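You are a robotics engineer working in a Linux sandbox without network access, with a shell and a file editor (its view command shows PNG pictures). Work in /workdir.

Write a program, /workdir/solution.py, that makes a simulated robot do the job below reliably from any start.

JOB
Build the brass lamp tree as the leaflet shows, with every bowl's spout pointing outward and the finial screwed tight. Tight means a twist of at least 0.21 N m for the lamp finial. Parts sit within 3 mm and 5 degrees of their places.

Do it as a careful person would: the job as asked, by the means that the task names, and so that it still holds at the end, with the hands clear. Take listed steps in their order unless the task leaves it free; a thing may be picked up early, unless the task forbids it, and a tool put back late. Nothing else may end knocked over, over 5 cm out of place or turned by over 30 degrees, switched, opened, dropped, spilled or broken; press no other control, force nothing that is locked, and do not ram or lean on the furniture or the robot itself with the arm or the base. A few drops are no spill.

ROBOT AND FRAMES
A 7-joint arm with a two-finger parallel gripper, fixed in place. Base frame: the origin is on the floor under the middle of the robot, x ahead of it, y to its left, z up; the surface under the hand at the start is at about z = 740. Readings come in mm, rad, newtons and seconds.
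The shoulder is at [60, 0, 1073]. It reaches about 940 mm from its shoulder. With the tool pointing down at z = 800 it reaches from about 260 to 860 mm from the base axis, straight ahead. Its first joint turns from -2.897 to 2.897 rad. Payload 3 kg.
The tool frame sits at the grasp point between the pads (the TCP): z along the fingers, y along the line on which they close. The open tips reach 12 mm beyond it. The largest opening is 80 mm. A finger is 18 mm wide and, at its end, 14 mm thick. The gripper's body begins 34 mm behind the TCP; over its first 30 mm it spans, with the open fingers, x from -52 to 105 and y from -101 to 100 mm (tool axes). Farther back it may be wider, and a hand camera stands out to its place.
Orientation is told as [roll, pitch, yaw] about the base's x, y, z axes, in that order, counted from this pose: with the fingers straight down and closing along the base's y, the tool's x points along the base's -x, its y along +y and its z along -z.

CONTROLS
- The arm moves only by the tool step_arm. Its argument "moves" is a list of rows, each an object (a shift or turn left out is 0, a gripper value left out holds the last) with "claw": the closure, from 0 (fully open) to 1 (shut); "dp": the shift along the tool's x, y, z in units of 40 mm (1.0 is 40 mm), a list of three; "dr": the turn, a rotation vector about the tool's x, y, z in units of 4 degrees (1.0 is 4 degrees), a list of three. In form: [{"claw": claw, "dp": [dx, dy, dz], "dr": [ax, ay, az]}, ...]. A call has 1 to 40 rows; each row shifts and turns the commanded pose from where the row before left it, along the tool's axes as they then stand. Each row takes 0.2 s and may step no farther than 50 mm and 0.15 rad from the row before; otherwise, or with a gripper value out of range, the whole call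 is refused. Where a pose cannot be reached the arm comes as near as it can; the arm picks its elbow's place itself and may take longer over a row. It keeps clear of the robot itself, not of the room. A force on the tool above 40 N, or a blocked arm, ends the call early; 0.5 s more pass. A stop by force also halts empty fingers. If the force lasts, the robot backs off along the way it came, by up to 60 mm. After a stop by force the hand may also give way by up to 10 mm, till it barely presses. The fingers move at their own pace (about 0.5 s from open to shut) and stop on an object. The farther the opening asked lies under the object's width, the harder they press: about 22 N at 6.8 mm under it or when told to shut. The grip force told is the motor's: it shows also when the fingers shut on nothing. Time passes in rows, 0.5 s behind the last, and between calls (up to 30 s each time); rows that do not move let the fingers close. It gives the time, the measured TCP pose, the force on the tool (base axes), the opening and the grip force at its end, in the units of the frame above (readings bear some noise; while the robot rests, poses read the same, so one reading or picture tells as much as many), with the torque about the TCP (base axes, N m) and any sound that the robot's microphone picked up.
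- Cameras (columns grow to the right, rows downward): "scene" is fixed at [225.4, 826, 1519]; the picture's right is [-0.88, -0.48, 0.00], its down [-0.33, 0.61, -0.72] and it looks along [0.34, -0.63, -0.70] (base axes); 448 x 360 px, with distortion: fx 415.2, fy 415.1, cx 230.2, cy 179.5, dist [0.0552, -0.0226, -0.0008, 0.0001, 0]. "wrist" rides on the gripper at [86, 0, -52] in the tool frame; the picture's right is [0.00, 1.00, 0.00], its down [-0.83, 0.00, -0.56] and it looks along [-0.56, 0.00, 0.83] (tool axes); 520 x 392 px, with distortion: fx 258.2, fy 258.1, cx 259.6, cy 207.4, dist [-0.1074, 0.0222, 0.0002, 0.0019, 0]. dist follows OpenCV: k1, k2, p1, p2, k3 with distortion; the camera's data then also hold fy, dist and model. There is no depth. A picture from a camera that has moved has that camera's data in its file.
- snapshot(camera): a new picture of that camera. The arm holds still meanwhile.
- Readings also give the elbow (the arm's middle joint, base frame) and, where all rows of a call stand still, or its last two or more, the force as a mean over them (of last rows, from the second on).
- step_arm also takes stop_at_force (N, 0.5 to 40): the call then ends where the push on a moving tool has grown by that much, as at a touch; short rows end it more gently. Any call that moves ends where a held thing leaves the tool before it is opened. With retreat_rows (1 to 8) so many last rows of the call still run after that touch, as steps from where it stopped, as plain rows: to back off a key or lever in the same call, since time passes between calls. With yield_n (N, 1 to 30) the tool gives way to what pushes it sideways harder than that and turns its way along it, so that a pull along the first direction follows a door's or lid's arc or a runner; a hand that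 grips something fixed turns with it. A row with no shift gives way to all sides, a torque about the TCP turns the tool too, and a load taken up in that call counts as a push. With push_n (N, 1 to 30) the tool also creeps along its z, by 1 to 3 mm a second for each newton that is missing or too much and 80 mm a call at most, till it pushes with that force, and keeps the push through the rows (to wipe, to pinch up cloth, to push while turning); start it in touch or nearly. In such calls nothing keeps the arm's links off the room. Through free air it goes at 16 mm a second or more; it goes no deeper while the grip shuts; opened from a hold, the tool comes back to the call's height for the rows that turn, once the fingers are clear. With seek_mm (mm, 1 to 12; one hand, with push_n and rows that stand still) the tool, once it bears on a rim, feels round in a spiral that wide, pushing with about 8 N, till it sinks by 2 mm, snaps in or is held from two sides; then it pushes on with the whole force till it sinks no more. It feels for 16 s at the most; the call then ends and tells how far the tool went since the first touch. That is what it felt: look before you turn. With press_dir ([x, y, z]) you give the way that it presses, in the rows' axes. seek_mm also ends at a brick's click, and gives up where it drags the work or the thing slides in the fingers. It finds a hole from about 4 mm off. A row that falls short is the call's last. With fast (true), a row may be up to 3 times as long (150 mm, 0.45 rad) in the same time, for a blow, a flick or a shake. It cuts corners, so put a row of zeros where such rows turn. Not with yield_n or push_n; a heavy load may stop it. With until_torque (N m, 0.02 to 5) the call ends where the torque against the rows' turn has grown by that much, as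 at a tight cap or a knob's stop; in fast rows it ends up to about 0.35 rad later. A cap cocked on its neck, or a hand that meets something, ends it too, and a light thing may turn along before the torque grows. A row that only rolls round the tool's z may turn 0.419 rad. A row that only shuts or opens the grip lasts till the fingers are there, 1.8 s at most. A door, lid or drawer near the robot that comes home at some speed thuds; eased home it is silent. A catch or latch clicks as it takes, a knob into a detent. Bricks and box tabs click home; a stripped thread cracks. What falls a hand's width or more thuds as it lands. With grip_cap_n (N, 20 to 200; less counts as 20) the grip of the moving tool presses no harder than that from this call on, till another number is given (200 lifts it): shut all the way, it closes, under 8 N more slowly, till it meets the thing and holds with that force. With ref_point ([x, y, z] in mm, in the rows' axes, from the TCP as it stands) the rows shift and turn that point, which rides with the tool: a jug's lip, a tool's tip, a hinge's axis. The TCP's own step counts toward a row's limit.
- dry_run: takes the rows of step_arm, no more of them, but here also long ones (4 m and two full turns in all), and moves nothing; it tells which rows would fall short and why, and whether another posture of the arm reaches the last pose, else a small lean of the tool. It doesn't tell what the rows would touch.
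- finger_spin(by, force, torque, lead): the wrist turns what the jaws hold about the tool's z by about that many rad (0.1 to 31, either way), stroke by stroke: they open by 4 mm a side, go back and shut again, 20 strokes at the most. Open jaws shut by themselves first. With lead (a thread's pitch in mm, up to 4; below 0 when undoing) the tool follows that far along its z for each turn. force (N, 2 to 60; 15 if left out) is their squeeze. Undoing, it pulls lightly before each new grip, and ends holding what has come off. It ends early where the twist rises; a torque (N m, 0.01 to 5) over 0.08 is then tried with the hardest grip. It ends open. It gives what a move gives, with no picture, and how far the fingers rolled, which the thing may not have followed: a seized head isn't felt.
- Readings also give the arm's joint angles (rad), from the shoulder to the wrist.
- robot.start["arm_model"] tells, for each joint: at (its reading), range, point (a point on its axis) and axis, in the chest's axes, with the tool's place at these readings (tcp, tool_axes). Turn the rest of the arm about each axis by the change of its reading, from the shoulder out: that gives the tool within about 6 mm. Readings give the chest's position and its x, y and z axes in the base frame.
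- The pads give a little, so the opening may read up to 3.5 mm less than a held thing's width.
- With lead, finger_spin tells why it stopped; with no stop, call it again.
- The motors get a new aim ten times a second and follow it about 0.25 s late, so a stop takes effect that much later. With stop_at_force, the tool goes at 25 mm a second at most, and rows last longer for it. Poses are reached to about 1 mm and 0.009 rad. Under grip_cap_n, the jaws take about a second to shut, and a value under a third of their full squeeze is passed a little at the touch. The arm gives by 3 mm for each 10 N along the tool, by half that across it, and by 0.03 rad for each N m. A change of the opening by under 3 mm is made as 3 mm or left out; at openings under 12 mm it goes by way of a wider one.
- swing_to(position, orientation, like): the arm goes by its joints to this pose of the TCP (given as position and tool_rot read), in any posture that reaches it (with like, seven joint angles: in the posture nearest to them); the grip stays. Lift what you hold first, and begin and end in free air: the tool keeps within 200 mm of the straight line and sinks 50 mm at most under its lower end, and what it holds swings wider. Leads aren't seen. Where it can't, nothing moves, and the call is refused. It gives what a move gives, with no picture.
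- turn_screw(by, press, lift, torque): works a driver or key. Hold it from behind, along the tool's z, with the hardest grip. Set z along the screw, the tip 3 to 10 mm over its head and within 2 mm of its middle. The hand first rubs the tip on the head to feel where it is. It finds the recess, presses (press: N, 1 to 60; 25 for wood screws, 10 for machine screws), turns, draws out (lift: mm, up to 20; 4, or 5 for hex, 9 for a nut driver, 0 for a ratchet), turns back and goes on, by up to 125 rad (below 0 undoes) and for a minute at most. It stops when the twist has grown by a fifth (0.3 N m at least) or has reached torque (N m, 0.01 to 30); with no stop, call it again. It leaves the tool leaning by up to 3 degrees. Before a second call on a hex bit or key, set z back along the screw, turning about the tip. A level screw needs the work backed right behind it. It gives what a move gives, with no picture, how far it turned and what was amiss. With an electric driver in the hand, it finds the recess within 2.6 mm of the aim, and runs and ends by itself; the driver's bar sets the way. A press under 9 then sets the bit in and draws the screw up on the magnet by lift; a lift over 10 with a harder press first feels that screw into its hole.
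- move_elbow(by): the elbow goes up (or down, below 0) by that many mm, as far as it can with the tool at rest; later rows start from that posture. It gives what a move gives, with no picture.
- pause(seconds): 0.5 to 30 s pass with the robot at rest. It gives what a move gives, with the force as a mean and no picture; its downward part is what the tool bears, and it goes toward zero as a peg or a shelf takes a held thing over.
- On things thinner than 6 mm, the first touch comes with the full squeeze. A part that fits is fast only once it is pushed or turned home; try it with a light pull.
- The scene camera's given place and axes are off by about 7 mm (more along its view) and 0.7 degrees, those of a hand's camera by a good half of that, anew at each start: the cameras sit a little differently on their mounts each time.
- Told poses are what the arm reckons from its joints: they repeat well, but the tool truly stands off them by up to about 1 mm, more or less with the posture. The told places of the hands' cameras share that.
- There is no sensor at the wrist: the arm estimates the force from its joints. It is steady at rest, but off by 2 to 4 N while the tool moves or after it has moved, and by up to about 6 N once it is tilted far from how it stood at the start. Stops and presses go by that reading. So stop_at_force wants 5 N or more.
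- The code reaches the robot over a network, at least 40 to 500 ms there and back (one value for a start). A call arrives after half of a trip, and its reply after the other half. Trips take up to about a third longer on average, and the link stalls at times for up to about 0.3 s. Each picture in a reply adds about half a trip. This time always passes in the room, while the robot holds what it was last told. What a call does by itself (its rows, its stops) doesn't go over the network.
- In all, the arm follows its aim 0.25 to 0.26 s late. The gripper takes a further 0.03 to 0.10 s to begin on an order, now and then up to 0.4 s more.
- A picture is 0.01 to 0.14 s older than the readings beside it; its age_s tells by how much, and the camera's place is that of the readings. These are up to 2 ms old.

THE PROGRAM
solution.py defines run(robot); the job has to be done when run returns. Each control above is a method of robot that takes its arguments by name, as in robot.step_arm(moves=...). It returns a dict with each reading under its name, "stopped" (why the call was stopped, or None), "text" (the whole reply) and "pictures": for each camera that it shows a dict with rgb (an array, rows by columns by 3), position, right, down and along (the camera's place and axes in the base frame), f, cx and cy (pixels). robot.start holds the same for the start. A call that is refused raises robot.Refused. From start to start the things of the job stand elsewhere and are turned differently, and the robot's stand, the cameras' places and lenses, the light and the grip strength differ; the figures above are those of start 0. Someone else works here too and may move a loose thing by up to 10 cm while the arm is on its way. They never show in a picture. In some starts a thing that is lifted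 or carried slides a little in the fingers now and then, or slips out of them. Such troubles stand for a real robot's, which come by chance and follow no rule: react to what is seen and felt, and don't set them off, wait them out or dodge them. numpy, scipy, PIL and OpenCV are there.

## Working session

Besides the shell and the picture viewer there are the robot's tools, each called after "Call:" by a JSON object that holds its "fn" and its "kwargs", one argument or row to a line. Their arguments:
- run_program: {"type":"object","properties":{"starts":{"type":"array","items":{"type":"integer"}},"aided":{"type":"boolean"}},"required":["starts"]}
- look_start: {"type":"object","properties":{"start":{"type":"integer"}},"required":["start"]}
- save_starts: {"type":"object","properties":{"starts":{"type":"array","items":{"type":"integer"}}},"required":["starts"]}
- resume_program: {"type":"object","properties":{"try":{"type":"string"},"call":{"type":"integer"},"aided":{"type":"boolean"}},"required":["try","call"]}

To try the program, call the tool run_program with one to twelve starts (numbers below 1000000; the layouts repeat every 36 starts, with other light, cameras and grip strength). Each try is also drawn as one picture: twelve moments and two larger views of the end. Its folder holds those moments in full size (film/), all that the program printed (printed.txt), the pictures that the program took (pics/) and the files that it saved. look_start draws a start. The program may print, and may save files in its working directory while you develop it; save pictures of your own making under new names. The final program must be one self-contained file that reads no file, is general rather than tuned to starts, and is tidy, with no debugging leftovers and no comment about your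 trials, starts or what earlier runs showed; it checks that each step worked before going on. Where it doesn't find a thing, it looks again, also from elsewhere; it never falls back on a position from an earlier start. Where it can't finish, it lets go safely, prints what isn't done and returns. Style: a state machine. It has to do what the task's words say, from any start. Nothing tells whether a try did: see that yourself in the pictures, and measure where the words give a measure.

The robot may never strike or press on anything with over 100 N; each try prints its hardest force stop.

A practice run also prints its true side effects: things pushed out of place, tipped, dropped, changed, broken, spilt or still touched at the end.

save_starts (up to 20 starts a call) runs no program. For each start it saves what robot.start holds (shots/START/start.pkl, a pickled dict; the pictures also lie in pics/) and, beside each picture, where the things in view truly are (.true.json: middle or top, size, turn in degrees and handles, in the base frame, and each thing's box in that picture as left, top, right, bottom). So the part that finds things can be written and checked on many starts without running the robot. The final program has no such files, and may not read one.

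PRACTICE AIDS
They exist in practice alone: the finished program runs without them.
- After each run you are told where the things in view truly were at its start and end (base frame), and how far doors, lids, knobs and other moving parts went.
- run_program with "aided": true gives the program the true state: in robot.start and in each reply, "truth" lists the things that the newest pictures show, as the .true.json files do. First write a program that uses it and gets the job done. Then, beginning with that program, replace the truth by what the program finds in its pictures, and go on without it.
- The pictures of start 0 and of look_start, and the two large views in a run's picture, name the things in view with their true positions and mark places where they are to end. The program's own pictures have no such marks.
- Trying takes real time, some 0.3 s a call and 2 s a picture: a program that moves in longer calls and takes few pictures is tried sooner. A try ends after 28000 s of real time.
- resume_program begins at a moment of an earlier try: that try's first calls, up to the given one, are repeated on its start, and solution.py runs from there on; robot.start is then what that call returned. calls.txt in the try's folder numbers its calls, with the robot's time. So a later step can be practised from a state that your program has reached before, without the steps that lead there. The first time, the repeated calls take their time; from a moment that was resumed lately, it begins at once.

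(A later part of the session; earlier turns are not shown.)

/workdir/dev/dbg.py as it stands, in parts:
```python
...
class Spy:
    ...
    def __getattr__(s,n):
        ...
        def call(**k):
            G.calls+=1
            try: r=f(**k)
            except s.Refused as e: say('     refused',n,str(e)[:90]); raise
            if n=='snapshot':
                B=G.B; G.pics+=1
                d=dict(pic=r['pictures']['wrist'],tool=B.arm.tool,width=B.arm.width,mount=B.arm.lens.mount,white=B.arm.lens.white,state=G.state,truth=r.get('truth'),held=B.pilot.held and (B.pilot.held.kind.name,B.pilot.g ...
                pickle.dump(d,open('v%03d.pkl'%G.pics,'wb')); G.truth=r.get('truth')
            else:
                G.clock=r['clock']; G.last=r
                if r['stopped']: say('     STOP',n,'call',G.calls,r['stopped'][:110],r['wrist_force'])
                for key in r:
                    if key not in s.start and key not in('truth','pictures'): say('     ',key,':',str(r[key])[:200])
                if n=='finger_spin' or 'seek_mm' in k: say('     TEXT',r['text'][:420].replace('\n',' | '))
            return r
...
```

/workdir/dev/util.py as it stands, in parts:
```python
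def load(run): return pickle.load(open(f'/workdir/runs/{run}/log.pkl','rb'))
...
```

View /workdir/runs/015_start4/film.png

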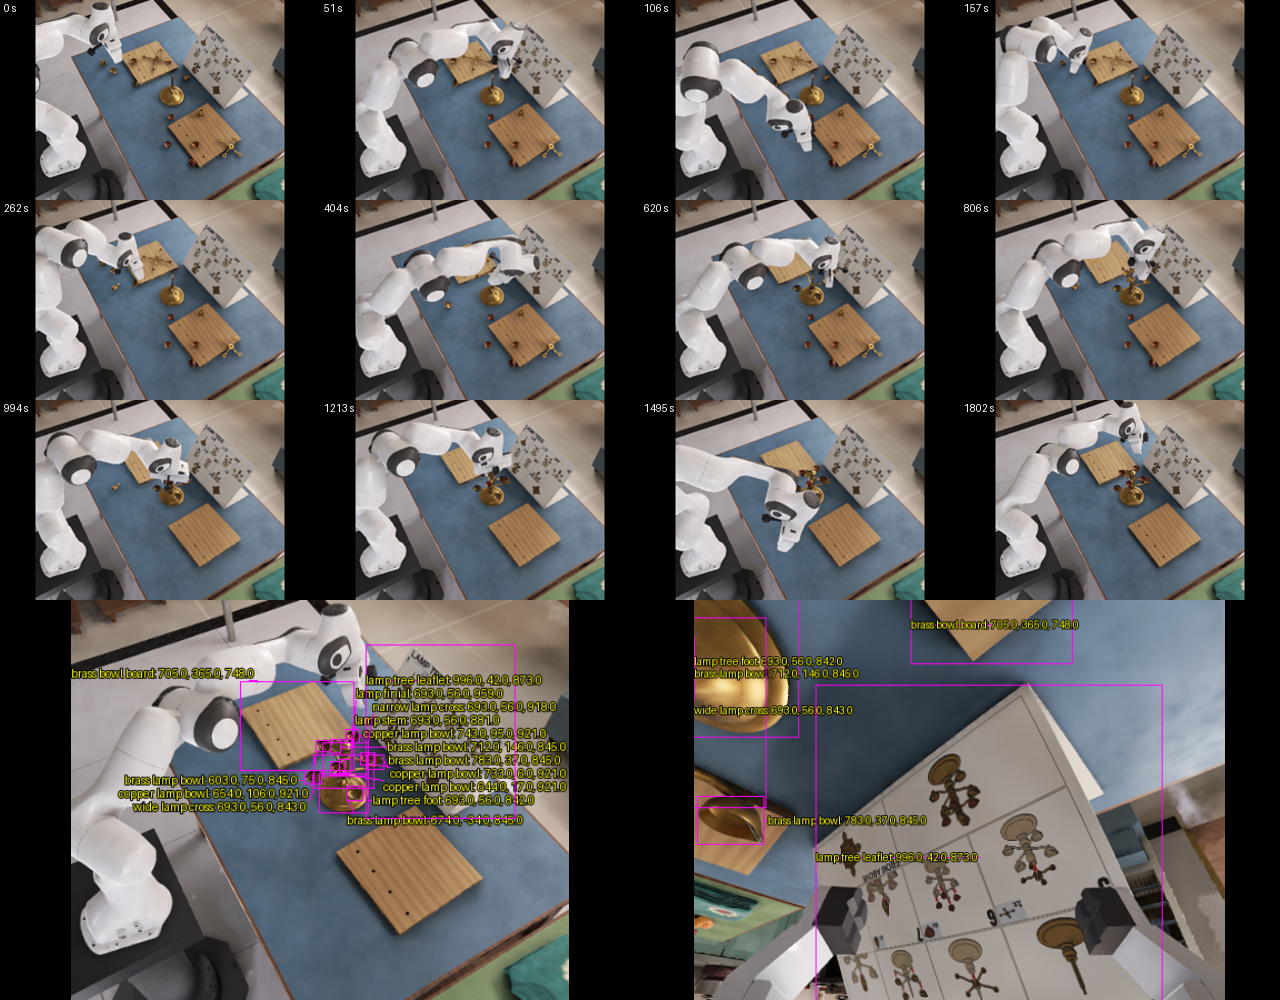

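```bash
cd /workdir && sed -i "s/if key not in s.start and key not in('truth','pictures')/if key not in s.start and key not in('truth','pictures','mean force') and 'joints allow' not in key/" dev/dbg.py && cat > dev/lg <<'E'
#!/bin/bash
# lg RUN START [from [to]] : the log between two clock times
grep -v "mean force\|joints allow" /workdir/runs/$1_start$2/log.txt | awk -v a=${3:-0} -v b=${4:-99999} '{buf=buf $0 "\n"; if ($2 ~ /^c[0-9]+$/) { if ($1>=a && $1<=b) printf "%s", buf; buf="" }} END{printf "%s",buf}' | cut -c1-${W:-170} | sed 's/  */ /g'
E
chmod +x dev/lg; dev/lg 015 0 266 1500
```

```text
 266 c151 release v cpu0 
 settle v44 finial d[-1.1 0.7 0.1] r[-0.1 0.2 0.7] s0.10
 266 c153 check v44-44 cpu0 
 284 c154 examine v45-47 cpu1 finial [464.3 137.9 754.0 y-139.9 t90.1@40] s0.46
 284 c167 examine v cpu0 -
 284 c167 choose v cpu3 wide cross [756.9 347.6 755.9 y2.3 t0.0@101] cost 2.8 L50/0 w28 own 0.0 to lamp
 settle v48 wide cross d[ 0.8 -0.6 -0. ] r[ 0. 0. -0.2] s0.55
 feel v49 d[ 2.9 0.4 -3.2] r[-0.1 -3.6 -0.1] s0.58
 311 c167 pick v48-49 cpu1 w 27.6
 315 c181 carry v cpu0 [730.9 121.2 829.8 y1.9 t0.0@0] L53/0 slide 12 cost 0.0
 feel v50 d[ 0. -0. 0.1] r[ 0. -0. 0.1] s0.49
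 base d[0. 0. 0.] r[0. 0. 0.] s0.00
 base d[ 0.8 -1.7 0.5] r[-0.1 -0. 0. ] s0.90
 316 c183 aim v50-50 cpu0 [730.9 121.2 829.8 y1.9 t0.0@0]
 STOP step_arm call 188 stopped in row 6: the force on the tool changed by as much as was asked; the commanded pose now lies on the ro [1.6, -0.9, 2.0]
 stopped in row 6 : the force on the tool changed by as much as was asked; the commanded pose now lies on the row's line, as far along as the tool got
 324 c185 lower v cpu0 short 129.1 F [-0.5 1.6 -3.4]
 feel v51 d[ 0. -0. 0.] r[ 0. -0. 0.] s0.48
 base d[0. 0. 0.] r[0. 0. 0.] s0.00
 base d[ 0.7 -1.5 0.6] r[-0.1 -0. -0. ] s0.88
 325 c189 aim v51-51 cpu0 [730.9 121.2 829.8 y1.9 t0.0@0]
 STOP step_arm call 196 stopped in row 6: the force on the tool changed by as much as was asked; the commanded pose now lies on the ro [0.1, 0.2, 0.0]
 stopped in row 6 : the force on the tool changed by as much as was asked; the commanded pose now lies on the row's line, as far along as the tool got
 STOP step_arm call 197 stopped in row 5: it sank and bears again, or is held from two sides; the commanded pose is now the measured o [-1.6, 0.0, -0.4]
 the tool went since the first touch : [0.2, 0.0, -3.3]
 stopped in row 5 : it sank and bears again, or is held from two sides; the commanded pose is now the measured one
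 STOP step_arm call 198 stopped in row 3: the force on the tool changed by as much as was asked; the commanded pose now lies on the ro [-0.2, 0.6, -0.5]
 stopped in row 3 : the force on the tool changed by as much as was asked; the commanded pose now lies on the row's line, as far along as the tool got
 346 c191 lower v cpu0 short 129.0 F [ 0.1 2.4 -1.6]
 feel v52 d[ 1.4 0. -0.8] r[-0.6 -0. 0.9] s0.51
 base d[0. 0. 0.] r[0. 0. 0.] s0.00
 base d[ 0.7 -1.5 0.6] r[-0.1 -0. -0. ] s0.91
 348 c199 aim v52-52 cpu0 [730.9 121.2 829.8 y1.9 t0.0@0]
 STOP step_arm call 206 stopped in row 6: the force on the tool changed by as much as was asked; the commanded pose now lies on the ro [1.6, 2.4, -0.4]
 stopped in row 6 : the force on the tool changed by as much as was asked; the commanded pose now lies on the row's line, as far along as the tool got
 STOP step_arm call 207 stopped in row 5: it sank and bears again, or is held from two sides; the commanded pose is now the measured o [6.0, 4.6, -3.2]
 the tool went since the first touch : [-0.7, -0.4, -3.2]
 stopped in row 5 : it sank and bears again, or is held from two sides; the commanded pose is now the measured one
 STOP step_arm call 208 stopped in row 4: the force on the tool changed by as much as was asked; the commanded pose now lies on the ro [1.4, 2.5, -7.8]
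 stopped in row 4 : the force on the tool changed by as much as was asked; the commanded pose now lies on the row's line, as far along as the tool got
 372 c201 lower v cpu0 short 130.3 F [ 1.4 0.8 -2.6]
 feel v53 d[ 0.1 -0. -0.3] r[-1. -0.2 0.8] s0.51
 base d[0. 0. 0.] r[0. 0. 0.] s0.00
 base d[ 0.4 -1.2 0.7] r[-0. -0. -0.] s0.91
 374 c209 aim v53-53 cpu0 [730.9 121.2 829.8 y1.9 t0.0@0]
 STOP step_arm call 216 stopped in row 6: the force on the tool changed by as much as was asked; the commanded pose now lies on the ro [-1.0, 1.2, 1.2]
 stopped in row 6 : the force on the tool changed by as much as was asked; the commanded pose now lies on the row's line, as far along as the tool got
 STOP step_arm call 217 stopped in row 5: it sank and bears again, or is held from two sides; the commanded pose is now the measured o [0.3, 2.1, 0.4]
 the tool went since the first touch : [-0.5, 0.0, -1.5]
 stopped in row 5 : it sank and bears again, or is held from two sides; the commanded pose is now the measured one
 STOP step_arm call 218 stopped in row 4: the force on the tool changed by as much as was asked; the commanded pose now lies on the ro [4.3, 1.1, -4.1]
 stopped in row 4 : the force on the tool changed by as much as was asked; the commanded pose now lies on the row's line, as far along as the tool got
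 394 c211 lower v cpu0 short 129.9 F [ 0.7 2. -1.9]
 feel v54 d[-0.4 -0.1 0.1] r[-1.2 -0.1 0.7] s0.52
 base d[0. 0. 0.] r[0. 0. 0.] s0.00
 base d[ 0.1 -0.7 0.6] r[-0. -0. 0.] s0.93
 395 c219 aim v54-54 cpu0 [730.9 121.2 829.8 y1.9 t0.0@0]
 STOP step_arm call 224 stopped in row 7: the force on the tool changed by as much as was asked; the commanded pose now lies on the ro [0.1, 1.6, -2.0]
 stopped in row 7 : the force on the tool changed by as much as was asked; the commanded pose now lies on the row's line, as far along as the tool got
 the tool went since the first touch : [0.2, -0.1, -74.1]
 412 c221 lower v cpu0 short 11.6 F [1.3 2. 0.1]
 416 c226 release v cpu0 
 settle v55 wide cross d[ 0.4 -0.9 1.3] r[ 0. -0. -2.7] s0.58
 416 c228 check v55-55 cpu0 
 416 c229 choose v cpu1 brass bowl [522.3 383.7 740.7 y178.4 t0.0@171] cost 0.1 L0/0 w42 own 0.0 to lamp
 settle v56 brass bowl d[ 0.3 0.4 -0.1] r[ 0. 0. -1.8] s0.50
 feel v57 d[-2. 0.2 2.3] r[ 0.1 -0.4 0.2] s0.54
 439 c229 pick v56-57 cpu1 w 39.9
 448 c243 carry v cpu0 [730.1 32.2 833.1 y-90.7 t0.0@-126] L0/0 slide 0 cost 0.0
 feel v58 d[ 2. 0.1 -1.5] r[-0.2 0.3 -0.6] s0.48
 450 c246 aim v58-58 cpu1 [730.1 32.2 833.1 y-90.7 t0.0@-126]
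 453 c248 carry v cpu0 [730.1 32.2 833.1 y-90.7 t0.0@-126] L0/0 slide 0 cost 0.0
 feel v59 d[-0. -0. -0.] r[-0. -0. 0.] s0.49
 base d[-0.5 0. -0.1] r[-0.1 0.3 0.4] s0.45
 455 c249 aim v59-59 cpu1 [730.3 32.3 833.2 y-90.3 t0.3@22]
 464 c251 lower v cpu0 short 0.4 F [ 0.3 4.7 -0.3]
 468 c256 release v cpu0 
 settle v60 brass bowl d[-0.3 0.7 -2.1] r[ 0.1 -0.3 0.5] s0.47
 468 c258 check v60-60 cpu0 spout 1.1
 468 c259 choose v cpu1 brass bowl [614.4 306.7 745.6 y-158.2 t0.0@30] cost 0.7 L0/0 w42 own 0.3 to lamp
 settle v61 brass bowl d[ 0.1 -0.9 -0.5] r[ 0. 0. -1.4] s0.51
 feel v62 d[-1.2 -0.2 0.3] r[-0. 0.6 0.6] s0.67
 492 c259 pick v61-62 cpu1 w 40.2
 499 c273 carry v cpu0 [643.0 121.9 833.7 y179.1 t0.4@-30] L0/0 slide 0 cost 0.0
 feel v63 d[ 1.4 0.8 -0.8] r[-2. 1.8 3.6] s0.56
 500 c276 aim v63-63 cpu0 [643.0 121.9 833.7 y179.1 t0.4@-30]
 502 c278 carry v cpu0 [643.0 121.9 833.7 y179.1 t0.4@-30] L-3/1 slide 0 cost 0.0
 feel v64 d[0. 0. 0.] r[ 0. -0. 0.] s0.58
 base d[-0.9 -0. -0.2] r[-0.1 -0.5 -0. ] s0.60
 504 c279 aim v64-64 cpu0 [642.1 122.0 832.7 y179.1 t0.2@-161]
 512 c281 lower v cpu0 short 0.0 F [2.1 2.2 1.2]
 516 c286 release v cpu0 
 settle v65 brass bowl d[ 0.7 -0. -4. ] r[-0.1 0.2 4.5] s0.51
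 settle v66 brass bowl d[-0.5 0.5 -2.3] r[-0.1 0.2 5. ] s0.52
 521 c288 check v65-66 cpu2 brass bowl [641.6 122.5 830.4 y-175.9 t0.0@-51] cost 0.1 L0/0 w42 own 0.0 to lamp spout 5.3
 settle v67 brass bowl d[-0.1 1.2 -0.3] r[ 3.1 1.2 -1.2] s0.57
 539 c292 pick v67-67 cpu0 w 39.9
 feel v68 d[-1.2 -0. -0.1] r[ 0.9 -1.1 0.8] s0.52
 540 c303 turn_bowl v68-68 cpu0 
 544 c305 release v cpu0 
 settle v69 brass bowl d[ 2.3 -0.2 -5.7] r[-0.3 -0.1 0.3] s0.49
 settle v70 brass bowl d[ 0. 0.3 -3.8] r[-0.3 -0.1 2.2] s0.55
 settle v71 brass bowl d[-0.2 0.4 -3.5] r[-0.3 -0.1 2.4] s0.55
 553 c307 check v69-71 cpu1 spout 2.7
 553 c314 choose v cpu2 brass bowl [514.9 280.3 740.5 y175.7 t0.0@-169] cost 0.1 L0/0 w42 own 0.0 to lamp
 settle v72 brass bowl d[ 0.5 0.3 -0.2] r[ 0.4 -1.1 -0.8] s0.56
 feel v73 d[-0.4 -0.9 0.9] r[0.4 1.1 1.3] s0.51
 577 c314 pick v72-73 cpu1 w 39.9
 587 c327 carry v cpu0 [817.6 118.8 833.7 y-1.5 t0.5@-133] L0/0 slide 0 cost 0.0
 feel v74 d[ 3.4 0.1 -2.3] r[ 0.1 2.8 -4.5] s0.47
 589 c330 aim v74-74 cpu1 [817.6 118.8 833.7 y-1.5 t0.5@-133]
 592 c332 carry v cpu0 [817.6 118.8 833.7 y-1.5 t0.5@-133] L-2/0 slide 0 cost 0.0
 feel v75 d[-0. -0. -0.] r[-0. 0. 0.] s0.44
 base d[-0. 0.8 -0.2] r[0.1 0.2 0.1] s0.47
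 593 c333 aim v75-75 cpu1 [817.6 119.7 833.2 y-1.4 t0.4@-104]
 STOP step_arm call 340 stopped in row 4: the force on the tool changed by as much as was asked; the commanded pose now lies on the ro [0.5, 0.4, 1.4]
 stopped in row 4 : the force on the tool changed by as much as was asked; the commanded pose now lies on the row's line, as far along as the tool got
 604 c335 lower v cpu0 short 24.4 F [ 0.2 1.1 -1.3]
 feel v76 d[ 0.5 -1.9 -1.7] r[ 4.7 -2.4 2.2] s0.46
 606 c341 aim v76-76 cpu1 [817.6 118.8 833.7 y-1.5 t0.5@-133]
 609 c343 carry v cpu0 [817.6 118.8 833.7 y-1.5 t0.5@-133] L-4/4 slide 0 cost 0.0
 feel v77 d[ 2. 1. -0.8] r[-3.4 1.8 0.3] s0.47
 base d[ 0.8 0.2 -0.2] r[0.1 0.6 0.1] s0.53
 610 c344 aim v77-77 cpu1 [818.5 119.2 832.6 y-1.3 t0.5@-56]
 STOP step_arm call 351 stopped in row 3: the force on the tool changed by as much as was asked; the commanded pose now lies on the ro [1.1, 0.5, 1.5]
 stopped in row 3 : the force on the tool changed by as much as was asked; the commanded pose now lies on the row's line, as far along as the tool got
 STOP step_arm call 352 stopped in row 5: it sank and bears again, or is held from two sides; the commanded pose is now the measured o [2.2, 1.4, 3.2]
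 the tool went since the first touch : [4.6, 1.6, -10.3]
 stopped in row 5 : it sank and bears again, or is held from two sides; the commanded pose is now the measured one
 630 c346 lower v cpu0 short 0.9 F [1.2 1.3 4.8]
 634 c353 release v cpu0 
 settle v78 brass bowl d[-0.3 0.3 -0.9] r[-0.4 -0.3 -2.5] s0.52
 634 c355 check v78-78 cpu1 brass bowl [818.2 119.5 831.7 y-3.8 t0.0@-40] cost 0.2 L0/0 w42 own 0.0 to lamp spout 3.0
 settle v79 brass bowl d[0.2 0.1 0.1] r[ 0. -0. -0.9] s0.52
 649 c356 pick v79-79 cpu0 w 39.9
 feel v80 d[ 3.3 -0.5 -1.9] r[ 0.1 3.1 -5.5] s0.50
 652 c365 turn_bowl v80-80 cpu1 
 655 c367 release v cpu0 
 settle v81 brass bowl d[ 0.2 -0.5 -1.1] r[ 0.3 0.1 -5.7] s0.52
 655 c369 check v81-81 cpu1 brass bowl [818.5 120.2 831.9 y-6.6 t0.0@-105] cost 0.1 L0/0 w42 own 0.0 to lamp spout 5.9
 settle v82 brass bowl d[ 0.2 -0.2 0.1] r[-0. 0. -0.1] s0.54
 672 c370 pick v82-82 cpu0 w 39.9
 feel v83 d[-0.5 -0.8 0.5] r[ 0.3 -0.7 -0.4] s0.49
 675 c380 turn_bowl v83-83 cpu1 
 679 c382 release v cpu0 
 settle v84 brass bowl d[ 0. -0.3 -1.3] r[ 0.3 -0. -0.5] s0.55
 679 c384 check v84-84 cpu0 spout 0.6
 679 c385 choose v cpu1 brass bowl [469.6 468.1 739.0 y73.8 t0.0@-114] cost 0.4 L10/0 w42 own 0.0 to lamp
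 settle v85 brass bowl d[ 0.8 -1.2 0. ] r[-0. -0. 0.] s0.52
 feel v86 d[ 1.2 1.1 -0.8] r[-1.2 0.1 0.2] s0.57
 700 c385 pick v85-86 cpu0 w 40.2
 711 c398 carry v cpu0 [730.8 210.0 832.2 y89.5 t0.4@38] L9/1 slide 0 cost 0.0
 feel v87 d[-2. -0.4 0.5] r[ 2.9 -1.8 -2. ] s0.48
 base d[-0.6 -0.1 -0. ] r[-0.6 0.6 -0.9] s0.32
 713 c402 aim v87-87 cpu1 [731.5 209.9 831.3 y88.6 t1.2@40]
 723 c404 lower v cpu0 short 0.0 F [ 1.5 -1.8 0.8]
 727 c409 release v cpu0 
 settle v88 brass bowl d[0.2 0.9 0.4] r[ 0.8 -1. -1. ] s0.41
 727 c411 check v88-88 cpu0 spout 1.8
 727 c412 choose v cpu0 
 settle v90 brass bowl d[-0.8 -0.2 -3.1] r[-0. -0. -5.9] s0.43
 settle v92 brass bowl d[-1.3 0.9 0.6] r[-0. 0. -1.] s0.52
 settle v92 brass bowl d[0.1 1.2 1.4] r[-0. -0. -0.4] s0.59
 settle v92 brass bowl d[ 0.9 -0.2 -1.5] r[ 0. -0. -1.8] s0.48
 settle v92 brass bowl d[ 0.4 -0.8 -0.4] r[ 0. 0. -0.2] s0.52
 750 c412 inspect v89-92 cpu3 
 750 c426 choose v cpu2 stem [847.0 -4.3 739.8 y-0.8 t0.0@-66] cost 6.0 L-10/0 w32 own 0.3 to lamp
 settle v93 stem d[ 0.6 0.6 -0.3] r[-0. 0. 0.7] s0.62
 feel v94 d[-0.3 -0.4 -0. ] r[-0.3 0.1 0. ] s0.68
 773 c426 pick v93-94 cpu0 w 31.5
 780 c439 carry v cpu0 [730.9 121.2 855.8 y106.9 t0.0@0] L-9/0 slide 30 cost 0.0
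 feel v95 d[-0. 0. -0.] r[-0. 0. 0.] s0.65
 base d[-0.3 0.3 0. ] r[-0. 0. 0.] s0.49
 base d[-1.5 1. 0.2] r[0.2 0.3 0. ] s0.78
 782 c442 aim v95-95 cpu0 [730.6 121.4 855.8 y106.9 t0.0@55]
 792 c444 lower v cpu0 short 31.1 F [-1. 4.6 3.2]
 796 c449 release v cpu0 
 settle v96 stem d[-0.8 0.8 0.1] r[-0. -0. -0.2] s0.57
 796 c451 check v96-96 cpu0 
 796 c452 choose v cpu1 narrow cross [831.3 -263.4 756.3 y26.4 t0.0@-9] cost 0.9 L-11/0 w28 own 0.0 to lamp
 settle v97 narrow cross d[ 0.6 -0.2 -0.6] r[ 0. -0. -0.1] s0.53
 feel v98 d[-0.1 -0.6 -0.4] r[-0.2 0.6 -0.1] s0.63
 820 c452 pick v97-98 cpu1 w 27.6
 828 c466 carry v cpu0 [730.9 121.2 905.8 y136.9 t0.0@0] L-12/0 slide 0 cost 0.0
 feel v99 d[0. 0. 0.1] r[0. 0. 0.] s0.55
 base d[0.2 0.4 0.1] r[-0. 0. 0.] s0.26
 base d[-1.4 1.6 0. ] r[0.3 0.4 0. ] s0.64
 829 c469 aim v99-99 cpu0 [730.9 121.2 905.8 y136.9 t0.0@0]
 839 c471 lower v cpu0 short 0.7 F [1.8 1.1 2.1]
 842 c476 release v cpu0 
 settle v100 narrow cross d[-0.3 0.7 0.1] r[ 0. 0. -0.3] s0.51
 842 c478 check v100-100 cpu0 
 842 c479 choose v cpu5 copper bowl [556.4 -209.3 740.9 y-101.6 t49.7@-123] cost 9.6 L4/0 w32 own 3.6 to table
 settle v101 copper bowl d[ 1.2 -1.5 0.1] r[-0.9 -1.4 -3.4] s0.39
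 867 c479 pick !! Trouble('the copper bowl is not to be seen in the fingers')
 872 c492 recover v cpu0 
 heard : thud
 900 c493 survey v103-109 cpu1 
 920 c515 examine v110-112 cpu9 copper bowl [465.5 -114.6 741.9 y-111.8 t50.4@168] s0.47
 947 c526 examine v113-115 cpu6 copper bowl [438.8 -161.5 741.6 y49.4 t50.9@105] s0.46
 947 c538 examine v cpu0 -
 947 c538 choose v cpu0 copper bowl [438.8 -161.5 741.6 y49.4 t50.9@105] cost 3.6 L-10/1 w36 own 1.1 to lamp
 settle v116 copper bowl d[ 0.3 -1.2 0. ] r[ 1.9 -2.4 -0.6] s0.54
 feel v117 d[ 1. -0.2 -1.6] r[ 0.5 -0.2 0.5] s0.53
 971 c538 pick v116-117 cpu0 w 32.9
 977 c549 carry v cpu0 [425.3 295.9 739.8 y180.0 t0.0@0] L38/0 slide 0 cost 0.0
 feel v118 d[-0. -0. -0.] r[ 0. 0. -0.] s0.52
 977 c552 aim v118-118 cpu0 [425.3 295.9 739.8 y180.0 t0.0@0]
 STOP step_arm call 558 stopped in row 2: the force on the tool changed by as much as was asked; the commanded pose now lies on the ro [0.9, -0.8, 2.6]
 stopped in row 2 : the force on the tool changed by as much as was asked; the commanded pose now lies on the row's line, as far along as the tool got
 986 c553 lower v cpu0 short 2.6 F [ 0.9 -0.8 2.6]
 989 c558 release v cpu0 
 settle v119 copper bowl d[ 0.4 -0.6 -0.3] r[-0. 0. -0.7] s0.51
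 989 c560 check v119-119 cpu0 
 989 c561 choose v cpu0 copper bowl [465.5 -114.6 741.9 y-111.8 t50.4@168] cost 5.6 L10/3 w40 own 3.2 to lamp
 settle v120 copper bowl d[ 0.3 -0.1 0. ] r[-2.5 0.4 6.8] s0.24
1000 c561 pick v120-120 cpu0 w 56.0
1016 c566 examine v121-122 cpu5 copper bowl [465.3 -115.5 741.1 y-120.9 t47.5@-163] s0.48
1016 c575 examine v cpu0 -
1016 c575 choose v cpu1 copper bowl [465.3 -115.5 741.1 y-120.9 t47.5@-163] cost 1.7 L37/0 w36 own 0.5 to lamp
 settle v123 copper bowl d[ 2. -0.2 0.2] r[ 1. -1. -0.5] s0.51
 feel v124 d[ 0.1 -0.4 -0.6] r[ 0.4 -0.2 -0. ] s0.60
1043 c575 pick v123-124 cpu1 w 33.9
1049 c588 carry v cpu0 [774.2 80.7 907.9 y-43.3 t0.0@-46] L-11/0 slide 0 cost 0.0
 feel v125 d[ 1.7 0.5 -0.9] r[-1. 1. 0.3] s0.53
 base d[-0.2 0.2 1.1] r[1.4 0.4 0.4] s0.46
1050 c590 aim v125-125 cpu0 [774.3 81.1 907.7 y-43.0 t1.4@-75]
1059 c592 lower v cpu0 short 0.3 F [1.4 1. 1.7]
1063 c597 release v cpu0 
 settle v126 copper bowl d[-0.1 -1.9 -1.8] r[-1.4 -0.4 -0. ] s0.56
1063 c599 check v126-126 cpu0 spout 0.3
1063 c600 choose v cpu2 copper bowl [466.9 -314.9 739.3 y148.2 t0.0@-106] cost 0.2 L0/0 w36 own 0.0 to lamp
 settle v127 copper bowl d[-0.6 -0.5 -0.4] r[-0.3 3.5 -1.5] s0.55
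 feel v128 d[-1.3 1.3 -0.1] r[-3.6 -3. -2.9] s0.64
1085 c600 pick v127-128 cpu1 w 33.6
1090 c613 carry v cpu0 [689.0 78.7 908.0 y-133.3 t2.1@-63] L0/0 slide 0 cost 0.0
 feel v129 d[ 0.7 -0. -0.4] r[0.4 1.2 1.6] s0.53
 base d[ 0.4 -1.2 -0.3] r[-1.4 -0.6 -0.1] s0.61
1092 c615 aim v129-129 cpu0 [689.3 77.5 908.4 y-133.4 t0.5@-47]
1101 c617 lower v cpu0 short 0.1 F [2.1 3.5 1.1]
1105 c622 release v cpu0 
 settle v130 copper bowl d[ 0.2 0.9 -2.8] r[-0.4 -0.4 1.7] s0.54
1105 c624 check v130-130 cpu2 copper bowl [689.5 78.4 905.6 y-131.7 t0.0@19] cost 0.3 L0/0 w36 own 0.0 to lamp spout 2.5
 settle v131 copper bowl d[-0.3 0.2 0.1] r[ 0. 0. -0.5] s0.51
1122 c625 pick v131-131 cpu0 w 33.2
 feel v132 d[ 4.5 -1. -3.7] r[2.4 2.1 1.9] s0.43
1125 c635 turn_bowl v132-132 cpu1 
1128 c637 release v cpu0 
 settle v133 copper bowl d[ 0.4 -0.2 -1.6] r[-1.6 -0.1 1.3] s0.53
1128 c639 check v133-133 cpu0 spout 1.1
1128 c640 choose v cpu2 copper bowl [425.7 295.3 739.5 y179.3 t0.0@0] cost 0.2 L0/0 w36 own 0.0 to lamp
 settle v134 copper bowl d[-0.4 -0.3 -0.4] r[2. 2.7 0.5] s0.55
 feel v135 d[-0.4 -0.2 -0.8] r[ 1.3 -1.8 0.2] s0.60
1147 c640 pick v134-135 cpu1 w 33.6
1153 c650 carry v cpu0 [687.2 163.2 909.8 y136.0 t1.7@-84] L0/0 slide 0 cost 0.0
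 feel v136 d[-0.1 0. 0.2] r[-0. -0.1 -1.1] s0.56
 base d[-0.3 0.3 -0. ] r[-0.4 -0.1 -0.1] s0.63
1155 c652 aim v136-136 cpu0 [687.0 163.7 909.4 y135.9 t1.3@-87]
1164 c654 lower v cpu0 short 0.1 F [1.5 1.3 0.3]
1167 c659 release v cpu0 
 settle v137 copper bowl d[ 0.6 -1. -3.2] r[-1.3 -0.1 -1.4] s0.55
1167 c661 check v137-137 cpu0 spout 1.3
1167 c662 choose v cpu2 copper bowl [491.9 -25.7 740.1 y23.9 t0.0@-81] cost 0.2 L0/0 w36 own 0.0 to lamp
 settle v138 copper bowl d[ 0.3 -0.3 -0.7] r[-0. -0. 0.4] s0.56
 feel v139 d[-0.6 -0.8 0.7] r[0.3 1.5 0.1] s0.55
1190 c662 pick v138-139 cpu1 w 33.6
1198 c675 carry v cpu0 [771.9 165.0 908.6 y45.7 t0.8@-90] L-2/1 slide 0 cost 0.0
 feel v140 d[ 1.4 0.3 -0.8] r[-0.4 0.6 0.3] s0.59
 base d[-0.1 -0.2 0.6] r[-0.5 0.9 0.5] s0.46
1199 c678 aim v140-140 cpu0 [771.5 165.2 908.2 y46.2 t0.9@-16]
1208 c680 lower v cpu0 short -0.1 F [-0.2 -0.5 1.4]
1212 c685 release v cpu0 
 settle v141 copper bowl d[ 2.3 1.4 -3.8] r[-0.3 -0.9 0.6] s0.56
 settle v142 copper bowl d[ 0.4 -0.2 -0.3] r[-0.3 -0.9 -0.7] s0.49
1216 c687 check v141-142 cpu1 spout 0.6
1216 c691 choose v cpu0 
 settle v144 brass bowl d[-0.7 0.8 -1.5] r[ 0. 0. -0.9] s0.54
 settle v144 brass bowl d[-0.7 0.1 -2.3] r[-0. -0. 0.1] s0.60
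 settle v146 brass bowl d[ 0.7 -1.5 -1.4] r[ 0. -0. 0.1] s0.52
1240 c691 inspect v143-146 cpu2 
1240 c704 examine v cpu0 -
1267 c704 survey v147-153 cpu1 
1267 c725 examine v cpu0 -
1322 c725 survey v154-164 cpu3 
1344 c761 examine v165-167 cpu5 -
1344 c771 examine v cpu1 -
1400 c771 survey v168-178 cpu3 
1422 c807 examine v179-181 cpu6 -
1422 c817 examine v cpu1 -
1422 c817 choose v cpu0 
1476 c817 survey v182-192 cpu3 
1499 c854 examine v193-195 cpu5 -
1499 c864 examine v cpu1 -
1499 c864 choose v cpu0 
END clock 1735.0 real 2168 pics 237 calls 1004
```

```bash
cd /workdir && cat src/30_vision.py && sed -n '/^def rough_poses/,$p' src/66_finding.py && cat dev/util.py && python -c "
import pickle;d=pickle.load(open('runs/015_start0/v050.pkl','rb'));print([t for t in d['truth'] if 'cross' in str(t)][:1]);print(d['pic'].keys())"
```

```text
# --------------------------------------------------------------------------
# Pictures of the hand's camera, and fitting shapes to the edges in them.
# --------------------------------------------------------------------------
CAMERA_IN_TOOL = pose((86.45, 0, -52), turn(-34.2 * DEG * EY) @ turn(90 * DEG * EZ))
OPPONENT_COLOURS = np.array([[0.3, 0, 1], [0.4, 1, -1], [0.3, -1, 0]], np.float32)
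TINTS = {       # as lines in the plane of log(red / green) and log(green / blue), which shadows leave alone
    'cloth': [(-0.35, -0.28), (-0.12, -0.09)],
    'grey': [(0, 0), (0.04, 0.05)],
    'wood': [(0.14, 0.2), (0.19, 0.36), (0.27, 0.36)],
    'brass': [(0.1, 0.42), (0.32, 0.6), (0.5, 1.0), (0.6, 1.6)],
    'copper': [(0.3, 0.15), (0.68, 0.42), (1.5, 0.6)]}


@functools.cache
def tint_tables():
    """For each tint, how much the points of that plane belong to it; in steps of 0.01 from -0.6."""
    plane = np.moveaxis(np.mgrid[:256, :256], 0, -1) / 100 - 0.6
    lines = [np.vstack([np.linspace(a, b, 40) for a, b in zip(line, line[1:])]) for line in TINTS.values()]
    away = np.array([np.linalg.norm(plane[:, :, None] - line, axis=-1).min(-1) for line in lines])
    shares = np.exp((away.min(0) - away) / 0.02)
    return dict(zip(TINTS, (shares / shares.sum(0) * np.exp(-(away / 0.25) ** 4)).astype(np.float32)))


def painted(size, patches, ground=0.0):
    """An image of convex patches, given as corners and a value."""
    image = np.full(tuple(size)[::-1], ground, np.float32)
    for corners, value in patches:
        cv2.fillConvexPoly(image, np.round(corners * 16).astype(np.int32), float(value), shift=4)
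    return image


class Lens:
    """Straightens a camera's pictures, and knows how the camera really sits on its mount."""
    BORDER = np.array([40, 29])

    def __init__(self, picture):
        rows, columns = picture['rgb'].shape[:2]
        self.size = np.array([columns, rows]) + 2 * self.BORDER
        self.focus, self.centre = picture['f'], self.BORDER + [picture['cx'], picture['cy']]
        bent = np.array([[picture['f'], 0, picture['cx']], [0, picture['fy'], picture['cy']], [0, 0, 1]])
        self.matrix = np.array([[self.focus, 0, self.centre[0]], [0, self.focus, self.centre[1]], [0, 0, 1]])
        self.maps = cv2.initUndistortRectifyMap(bent, np.array(picture['dist'], float), None, self.matrix,
                                                tuple(self.size.tolist()), cv2.CV_32FC1)
        self.covered = (self.maps[0] > 2) & (self.maps[0] < columns - 3) & (self.maps[1] > 2) & (self.maps[1] < rows - 3)
        self.covered[[0, -1]] = self.covered[:, [0, -1]] = False
        self.mount, self.white = np.eye(4), np.zeros(2)


class View:
    def __init__(self, lens, picture, tool, width):
        self.lens, self.width = lens, width
        axes = np.array([picture['right'], picture['down'], picture['along']]).T
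        self.tool = pose(tool[:3, 3], Rotation.from_matrix(axes).as_matrix() @ CAMERA_IN_TOOL[:3, :3].T)
        self.rgb = cv2.remap(picture['rgb'].astype(np.float32), *lens.maps, cv2.INTER_CUBIC,
                             borderMode=cv2.BORDER_REPLICATE).clip(0, 255)
        self.colour = cv2.GaussianBlur(self.rgb @ OPPONENT_COLOURS, (0, 0), 0.6)
        self.fingers, self.finger_edges = finger_shape(width)
        self.mask_fingers()

    @property
    def camera(self):
        return self.tool @ CAMERA_IN_TOOL @ self.lens.mount

    @property
    def steepness(self):
        """For each pixel, the sine of the angle by which it looks down."""
        rows, columns = (np.mgrid[:self.lens.size[1], :self.lens.size[0]] - self.lens.centre[::-1, None, None]) / self.lens.focus
        right, down, along = -self.camera[2, :3]
        return np.maximum((right * columns + down * rows + along) / np.sqrt(columns ** 2 + rows ** 2 + 1), 0).astype(np.float32)

    @property
    def chroma(self):
        return -np.diff(np.log(cv2.GaussianBlur(self.rgb, (0, 0), 0.7) + 8))

    def tints(self):
        red, green = np.moveaxis(np.round((self.chroma - self.lens.white + 0.6) * 100).clip(0, 255).astype(int), -1, 0)
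        return {name: table[red, green] for name, table in tint_tables().items()}

    def mask_fingers(self):
        fingers = cv2.dilate(self.silhouette(self.fingers, self.tool), np.ones((5, 5), np.uint8))
        self.usable = self.lens.covered & (fingers == 0)

    def project(self, points):
        """Pixels and depths of points of the base frame."""
        seen = apply(inverse(self.camera), points)
        depth = np.maximum(seen[..., 2], 5)
        return seen[..., :2] / depth[..., None] * self.lens.focus + self.lens.centre, depth

    def read(self, image, pixels):
        """Values of an image at pixels; those outside get the value at the border."""
        column, row = np.moveaxis(np.round(pixels).clip(0, self.lens.size - 1).astype(int), -1, 0)
        return image[row, column]

    def hulls(self, shape, frame):
        """For each convex piece in front of the camera: its outline's corners and its depth."""
        pixels, depth = self.project(apply(frame, shape.points))
        for piece in shape.pieces:
            if depth[piece].min() > 5:
                yield cv2.convexHull(pixels[piece].astype(np.float32))[:, 0], depth[piece].mean()

    def silhouette(self, shape, frame):
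        return painted(self.lens.size, [(corners, 1) for corners, _ in self.hulls(shape, frame)])

    def free(self, things, margin=2):
        """The pixels that neither the fingers nor these (shape, pose) pairs take up."""
        taken = painted(self.lens.size, [(corners, 1) for thing in things for corners, _ in self.hulls(*thing)])
        return self.usable & (cv2.dilate(taken, np.ones((2 * margin + 1,) * 2, np.uint8)) == 0)

    def depths(self, things):
        """Rough depth picture of (shape, pose) pairs."""
        hulls = sorted((hull for thing in things for hull in self.hulls(*thing)), key=lambda hull: -hull[1])
        return cv2.erode(painted(self.lens.size, hulls, 1e4), np.ones((3, 3), np.uint8))

    def outline(self, shape, frame, others=None):
        """Points along the shape's visible edges, in its own frame, with their normals in the picture."""
        pixels, depth = self.project(apply(frame, shape.points))
        loops = [piece[cv2.convexHull(pixels[piece].astype(np.float32), returnPoints=False)[:, 0]]
                 for piece in shape.pieces if depth[piece].min() > 5]
        on_hull = sum(map(len, loops))
        lines = [shape.points[np.r_[loop, loop[0]]] for loop in loops] + shape.marks(apply(inverse(frame), self.camera[:3, 3]))
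        if not lines:
            return np.zeros((0, 3)), np.zeros((0, 2))
        starts, ends = np.concatenate([line[:-1] for line in lines]), np.concatenate([line[1:] for line in lines])
        steps = self.project(apply(frame, ends))[0] - self.project(apply(frame, starts))[0]
        lengths = np.linalg.norm(steps, axis=1).clip(1e-6, 900)
        run = np.cumsum(lengths)
        stops = np.arange(1.2, run[-1], 2.5)
        side = np.searchsorted(run, stops)
        back = ((run[side] - stops) / lengths[side])[:, None]
        own = starts[side] * back + ends[side] * (1 - back)
        normals = unit(steps[side])[:, ::-1] * [1, -1]
        pixels, depth = self.project(apply(frame, own))
        visible = self.read(self.usable if shape.pieces else self.lens.covered, pixels)
        if loops:
            nearest = self.read(self.depths([(shape, frame)]), pixels + 2.6 * normals * (side < on_hull)[:, None])
            visible &= nearest > np.where(side < on_hull, 5e3, depth - 22)
        if others is not None:
            visible &= self.read(others, pixels) > depth - 3
        return own[visible], normals[visible]

    def edges(self, pixels, normals, reach):
        """The best edge along each normal within about reach pixels, and how sharp it is (0 to 1)."""
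        steps = np.arange(-np.ceil(reach * 2) - 2, np.ceil(reach * 2) + 3) / 2
        lines = pixels[:, None] + steps[:, None] * normals[:, None]
        aside = (normals[:, ::-1] * [1, -1])[:, None]
        profile = sum(cv2.remap(self.colour, (lines + k * aside).astype(np.float32), None, cv2.INTER_CUBIC)
                      for k in (-1, 0, 1)) / 3
        slope = np.linalg.norm(profile[:, 2:] - profile[:, :-2], axis=2)
        before, here, after, steps = slope[:, :-2], slope[:, 1:-1], slope[:, 2:], steps[2:-2]
        sharp = (here / (here + 8)) ** 2 * ((here >= before) & (here > after))
        best = np.arange(len(pixels)), (sharp * np.exp(-(steps / reach) ** 2)).argmax(1)
        before, here, after = before[best], here[best], after[best]
        offset = steps[best[1]] + np.clip((after - before) / np.maximum(2 * here - before - after, 1e-6), -1, 1) / 4
        return offset, sharp[best]

    def measure(self, shape, frame, reach, others=None):
        """Edge points in the base frame, how far off the picture shows them (pixels), their weights,
        and how many pixels they move along their normals for a mm along each base axis."""
        own, normals = self.outline(shape, frame, others)
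        points = apply(frame, own)
        if not len(points):
            return points, np.zeros(0), np.zeros(0), points
        pixels, depth = self.project(points)
        offset, weight = self.edges(pixels, normals, reach)
        outward = ((pixels - self.lens.centre) * normals).sum(1)
        rate = np.c_[normals * self.lens.focus, -outward] / depth[:, None] @ self.camera[:3, :3].T
        return points, offset, weight, rate


def robust_step(slopes, offsets, weights, reach, trust, strayed):
    """Least squares that outliers don't sway. Trust is the prior's information, strayed the way gone from it."""
    step, scale = np.zeros(slopes.shape[1]), max(0.4, reach / 4)
    for _ in range(8):
        weighted = slopes.T * (0.25 * weights / (scale ** 2 + (offsets - slopes @ step) ** 2))
        step = np.linalg.solve(weighted @ slopes + trust, weighted @ offsets - trust @ strayed)
    return step


def fit(shape, guess, views, spread, reaches=(6, 4, 3, 2, 1.5), others=(), axes=np.eye(3)):
    """Moves a shape onto the edges in the views. Spread tells how far the guess may be off, along (mm) and
    about (degrees) the axes. Gives the pose and the share of the outline that the pictures bear out."""
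    both = np.kron(np.eye(2), axes)
    trust = both @ np.diag((np.array(spread) * [1, 1, 1, DEG, DEG, DEG]) ** -2.0) @ both.T
    hiding = [view.depths(others) if others else None for view in views]
    frame, support = guess, 0.0
    for reach in reaches:
        found = [view.measure(shape, frame, reach, hidden) for view, hidden in zip(views, hiding)]
        points, offsets, weights, rates = map(np.concatenate, zip(*found))
        if len(points) < 20:
            return frame, 0.0
        pivot = apply(frame, shape.middle)
        slopes = np.c_[rates, np.cross(points - pivot, rates)]
        strayed = np.r_[pivot - apply(guess, shape.middle), turn_vector(frame[:3, :3] @ guess[:3, :3].T)]
        step = robust_step(slopes, offsets, weights, reach, trust, strayed)
        frame = shifted(turned(frame, step[3:], pivot), step[:3])
        support = np.mean(np.minimum(weights / 0.4, 1) * np.exp(-((offsets - slopes @ step) / 0.8) ** 2))
    return frame, support


def best_fit(shape, guesses, *arguments):
    return max((fit(shape, guess, *arguments) for guess in guesses), key=lambda result: result[1])


def calibrate(lens, finger_views, foot_views=(), foot=None, reaches=(4, 3, 2, 1.5, 1.5)):
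    """Finds how the camera sits on its mount from the fingers, and from the foot, whose pose it refines."""
    trust = np.diag(np.array([5, 5, 5, DEG, DEG, DEG, 20, 20, 2, 20 * DEG]) ** -2.0)
    for reach in reaches:
        rows = []
        for view in [*finger_views, *foot_views]:
            on_foot = view in foot_views
            shape, frame = (FOOT_SHAPE, foot) if on_foot else (view.finger_edges, view.tool)
            points, offsets, weights, rates = view.measure(shape, frame, reach)
            camera = view.camera
            by_mount = -np.c_[rates @ camera[:3, :3], np.cross(points - camera[:3, 3], rates) @ camera[:3, :3]]
            by_foot = np.c_[rates, np.cross(points - frame[:3, 3], rates)[:, 2]] * on_foot
            rows.append((np.c_[by_mount, by_foot], offsets, weights))
        strayed = np.r_[lens.mount[:3, 3], turn_vector(lens.mount[:3, :3]), np.zeros(4)]
        step = robust_step(*map(np.concatenate, zip(*rows)), reach, trust, strayed)
        lens.mount = lens.mount @ pose(step[:3], turn(step[3:6]))
        if foot_views:
            foot = shifted(foot @ spin(step[9]), step[6:9])
    for view in [*finger_views, *foot_views]:
        view.mask_fingers()
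    view = finger_views[0]
    lens.white = np.median(view.chroma[(view.silhouette(view.fingers, view.tool) > 0) & lens.covered
                                       & (view.rgb.mean(2) > 90)], axis=0)
    return foot


def rough_poses(scene, kind, views, images, spot, reach=24.0):
    """Each rest of a kind at its best place near a spot of the table, by falling evidence."""
    steps = np.arange(-reach, reach + 1, 2)
    shifts = np.array(list(itertools.product(steps, steps, (0, 6, 11, BOARD_THICKNESS))))
    lowest, highest = scene.bearing(spot + shifts, kind)
    shifts = shifts[(lowest - 1 < spot[2] + shifts[:, 2]) & (spot[2] + shifts[:, 2] < highest + 1)]
    gains = np.zeros((len(kind.rests), len(shifts)))
    for view, image in zip(views, images):
        centre, depth = view.project(spot + 15 * EZ)
        scale = min(1.0, 0.8 * depth / view.lens.focus)
        moves = np.round((view.project(spot + 15 * EZ + shifts)[0] - centre) * scale).astype(int)
        half, slack = int((kind.shape.radius + 12) * 1.3 * scale * view.lens.focus / depth), np.abs(moves).max()
        to_patch = np.c_[np.eye(2) * scale, half + slack - centre * scale]
        patch = cv2.warpAffine(cv2.GaussianBlur(image, (0, 0), 0.5 / scale), to_patch, (2 * (half + slack) + 1,) * 2)
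        for row, rest in zip(gains, kind.rests):
            hulls = view.hulls(kind.shape, shifted(rest, spot))
            template = painted((2 * half + 1,) * 2, [((corners - centre) * scale + half, 1) for corners, _ in hulls])
            sums = cv2.matchTemplate(patch, template, cv2.TM_CCORR)
            row += sums[moves[:, 1] + slack, moves[:, 0] + slack] * (depth / view.lens.focus / scale) ** 2
    return [(gains[k].max(), shifted(kind.rests[k], spot + shifts[gains[k].argmax()])) for k in np.argsort(-gains.max(1))]


def aim_spout(kind, frame, views, spread, known, within):
    """Tries a fitted bowl at other turns about its axis, up to so many degrees, and fits it again at the best."""
    turns = [frame @ spin(roll * DEG) for roll in range(-within, within + 1, 4)]
    frame = best_fit(kind.shape, turns, views, (0.3, 0.3, 0.3, 0.5, 0.5, 0.5), (2,), known)[0]
    return fit(kind.shape, frame, views, spread, (3, 2, 1.5, 1.5), known)


def settle(scene, kind, guess, views, spread=(4, 4, 4, 10, 10, 10), within=12, without=()):
    """Fits a part that rests on something. One that stands all but upright is taken to be upright."""
    known = scene.drawn(without)
    frame, support = fit(kind.shape, guess, views, spread, (6, 5, 4, 3, 2, 1.5), known)
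    if isinstance(kind, Cross) and tilt(frame) > 2 * DEG:
        frame, support = fit(kind.shape, frame, views, spread, (10, 8, 6, 4, 3, 2, 1.5), known)
    if isinstance(kind, Bowl) and within:
        frame, support = aim_spout(kind, frame, views, spread, known, within)
    if tilt(frame) < 8 * DEG:
        upright = turned(frame, np.cross(frame[:3, 2], EZ), apply(frame, kind.shape.middle))
        upright, also = fit(kind.shape, upright, views, (2, 2, spread[2], 0.02, 0.02, 5), (3, 2, 1.5), known)
        if also > support - 0.04:
            frame, support = upright, also
    if not kind.symmetry and tilt(frame) > 8 * DEG:
        frame = frame @ spin(heading(-frame[2, :2]))
    return Part(kind, frame, support)


def identify(scene, views, spot, kinds):
    """The part that accounts best for what the views show at a spot, or None, and whether it is beyond doubt."""
    images = {metal: [evidence(view, metal, scene.drawn()) for view in views] for metal in {kind.metal for kind in kinds}}
    spot = np.array([*spot[:2], scene.table])
    guesses = [(value, kind, frame) for kind in kinds
               for value, frame in rough_poses(scene, kind, views, images[kind.metal], spot)]
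    guesses.sort(key=lambda guess: -guess[0])
    most, tried = max(guesses[0][0], 300), []
    for value, kind, guess in guesses:
        rivals = [frame for other, frame in tried if other is kind and abs(tilt(frame) - tilt(guess)) < 0.1]
        if value > 0.7 * most and len(rivals) < 4 and all(kind.turned_by(guess, frame) > 30 * DEG for frame in rivals):
            tried.append((kind, guess))

    def merit(part):
        lowest, highest = scene.bearing(part.middle, part.kind)
        bottom = part.kind.lowest(part.frame)
        afloat = max(bottom - highest, lowest - bottom, 2) - 2
        return part.support + gain(views, images[part.kind.metal], *part.drawn) / most - afloat / 30

    parts = sorted((settle(scene, kind, guess, views, within=0) for kind, guess in tried), key=merit, reverse=True)
    parts = [settle(scene, part.kind, part.frame, views, within=within) for part, within in zip(parts, (180, 20, 20))]
    parts.sort(key=merit, reverse=True)
    if not parts or parts[0].support < 0.3:
        return None, False
    best = parts[0]
    rivals = [merit(part) for part in parts if part.kind is not best.kind or 15 * DEG < best.kind.turned_by(part.frame, best.frame)]
    return best, best.support > 0.45 and (best.kind is STEM or merit(best) > max(rivals, default=0) + 0.08)


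def load(run): return pickle.load(open(f'/workdir/runs/{run}/log.pkl','rb'))
def tool_of(e): return pose(e['position'],Rotation.from_euler('xyz',e['tool_rot']).as_matrix()@np.diag([-1.,1,-1]))
def view_of(lens,e):
    v=View(lens,e['pictures']['wrist'],tool_of(e),e['grip_width']); v.e=e; return v
def draw(v,items,S=3,margin=12,crop=True,others=()):
    im=cv2.resize((255*(v.rgb[:,:,::-1]/255)**0.8).astype(np.uint8),None,fx=S,fy=S,interpolation=cv2.INTER_CUBIC); U=[np.zeros((0,2))]
    for sh,T in items:
        u=v.project(apply(T,v.outline(sh,T,v.depths(others) if others else None)[0]))[0]; U.append(u)
        for p in u: cv2.circle(im,tuple(np.round(((p+0.5)*S-0.5)*8).astype(int)),7,(0,255,0),-1,cv2.LINE_AA,3)
    U=np.vstack(U)
    if crop and len(U):
        lo=np.maximum((U.min(0)-margin)*S,0).astype(int); hi=((U.max(0)+margin)*S).astype(int); im=im[lo[1]:hi[1],lo[0]:hi[0]]
    return im
def sheet(ims,cols,size,name='/workdir/v/a.png'):
    o=[]
    for i in ims:
        k=min(size[0]/i.shape[1],size[1]/i.shape[0]); i=cv2.resize(i,None,fx=k,fy=k,interpolation=cv2.INTER_AREA if k<1 else cv2.INTER_CUBIC)[:size[1],:size[0]]
        o.append(cv2.copyMakeBorder(i,0,size[1]-i.shape[0],0,size[0]-i.shape[1],0))
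    while len(o)%cols: o.append(np.zeros_like(o[0]))
    cv2.imwrite(name,np.vstack([np.hstack(o[i:i+cols]) for i in range(0,len(o),cols)]))
def ps(T):
    z=T[:3,2]; return '[%.1f %.1f %.1f yaw %.1f tilt %.1f@%.0f]'%(*T[:3,3],heading(T[:3,0])/DEG,tilt(T)/DEG,heading(z)/DEG)
def dps(A,B):
    return 'd%s r%s'%((A[:3,3]-B[:3,3]).round(1),(turn_vector(A[:3,:3]@B[:3,:3].T)/DEG).round(1))
[{'name': 'wide lamp cross', 'centre': [732.0, 123.0, 977.0], 'size': [195.0, 195.0, 26.0], 'yaw': 2.0, 'tilt': 4, 'foot_top_z': [956.0, 999.0]}]
dict_keys(['position', 'right', 'down', 'along', 'f', 'cx', 'cy', 'fy', 'dist', 'model', 'age_s', 'rgb'])
```

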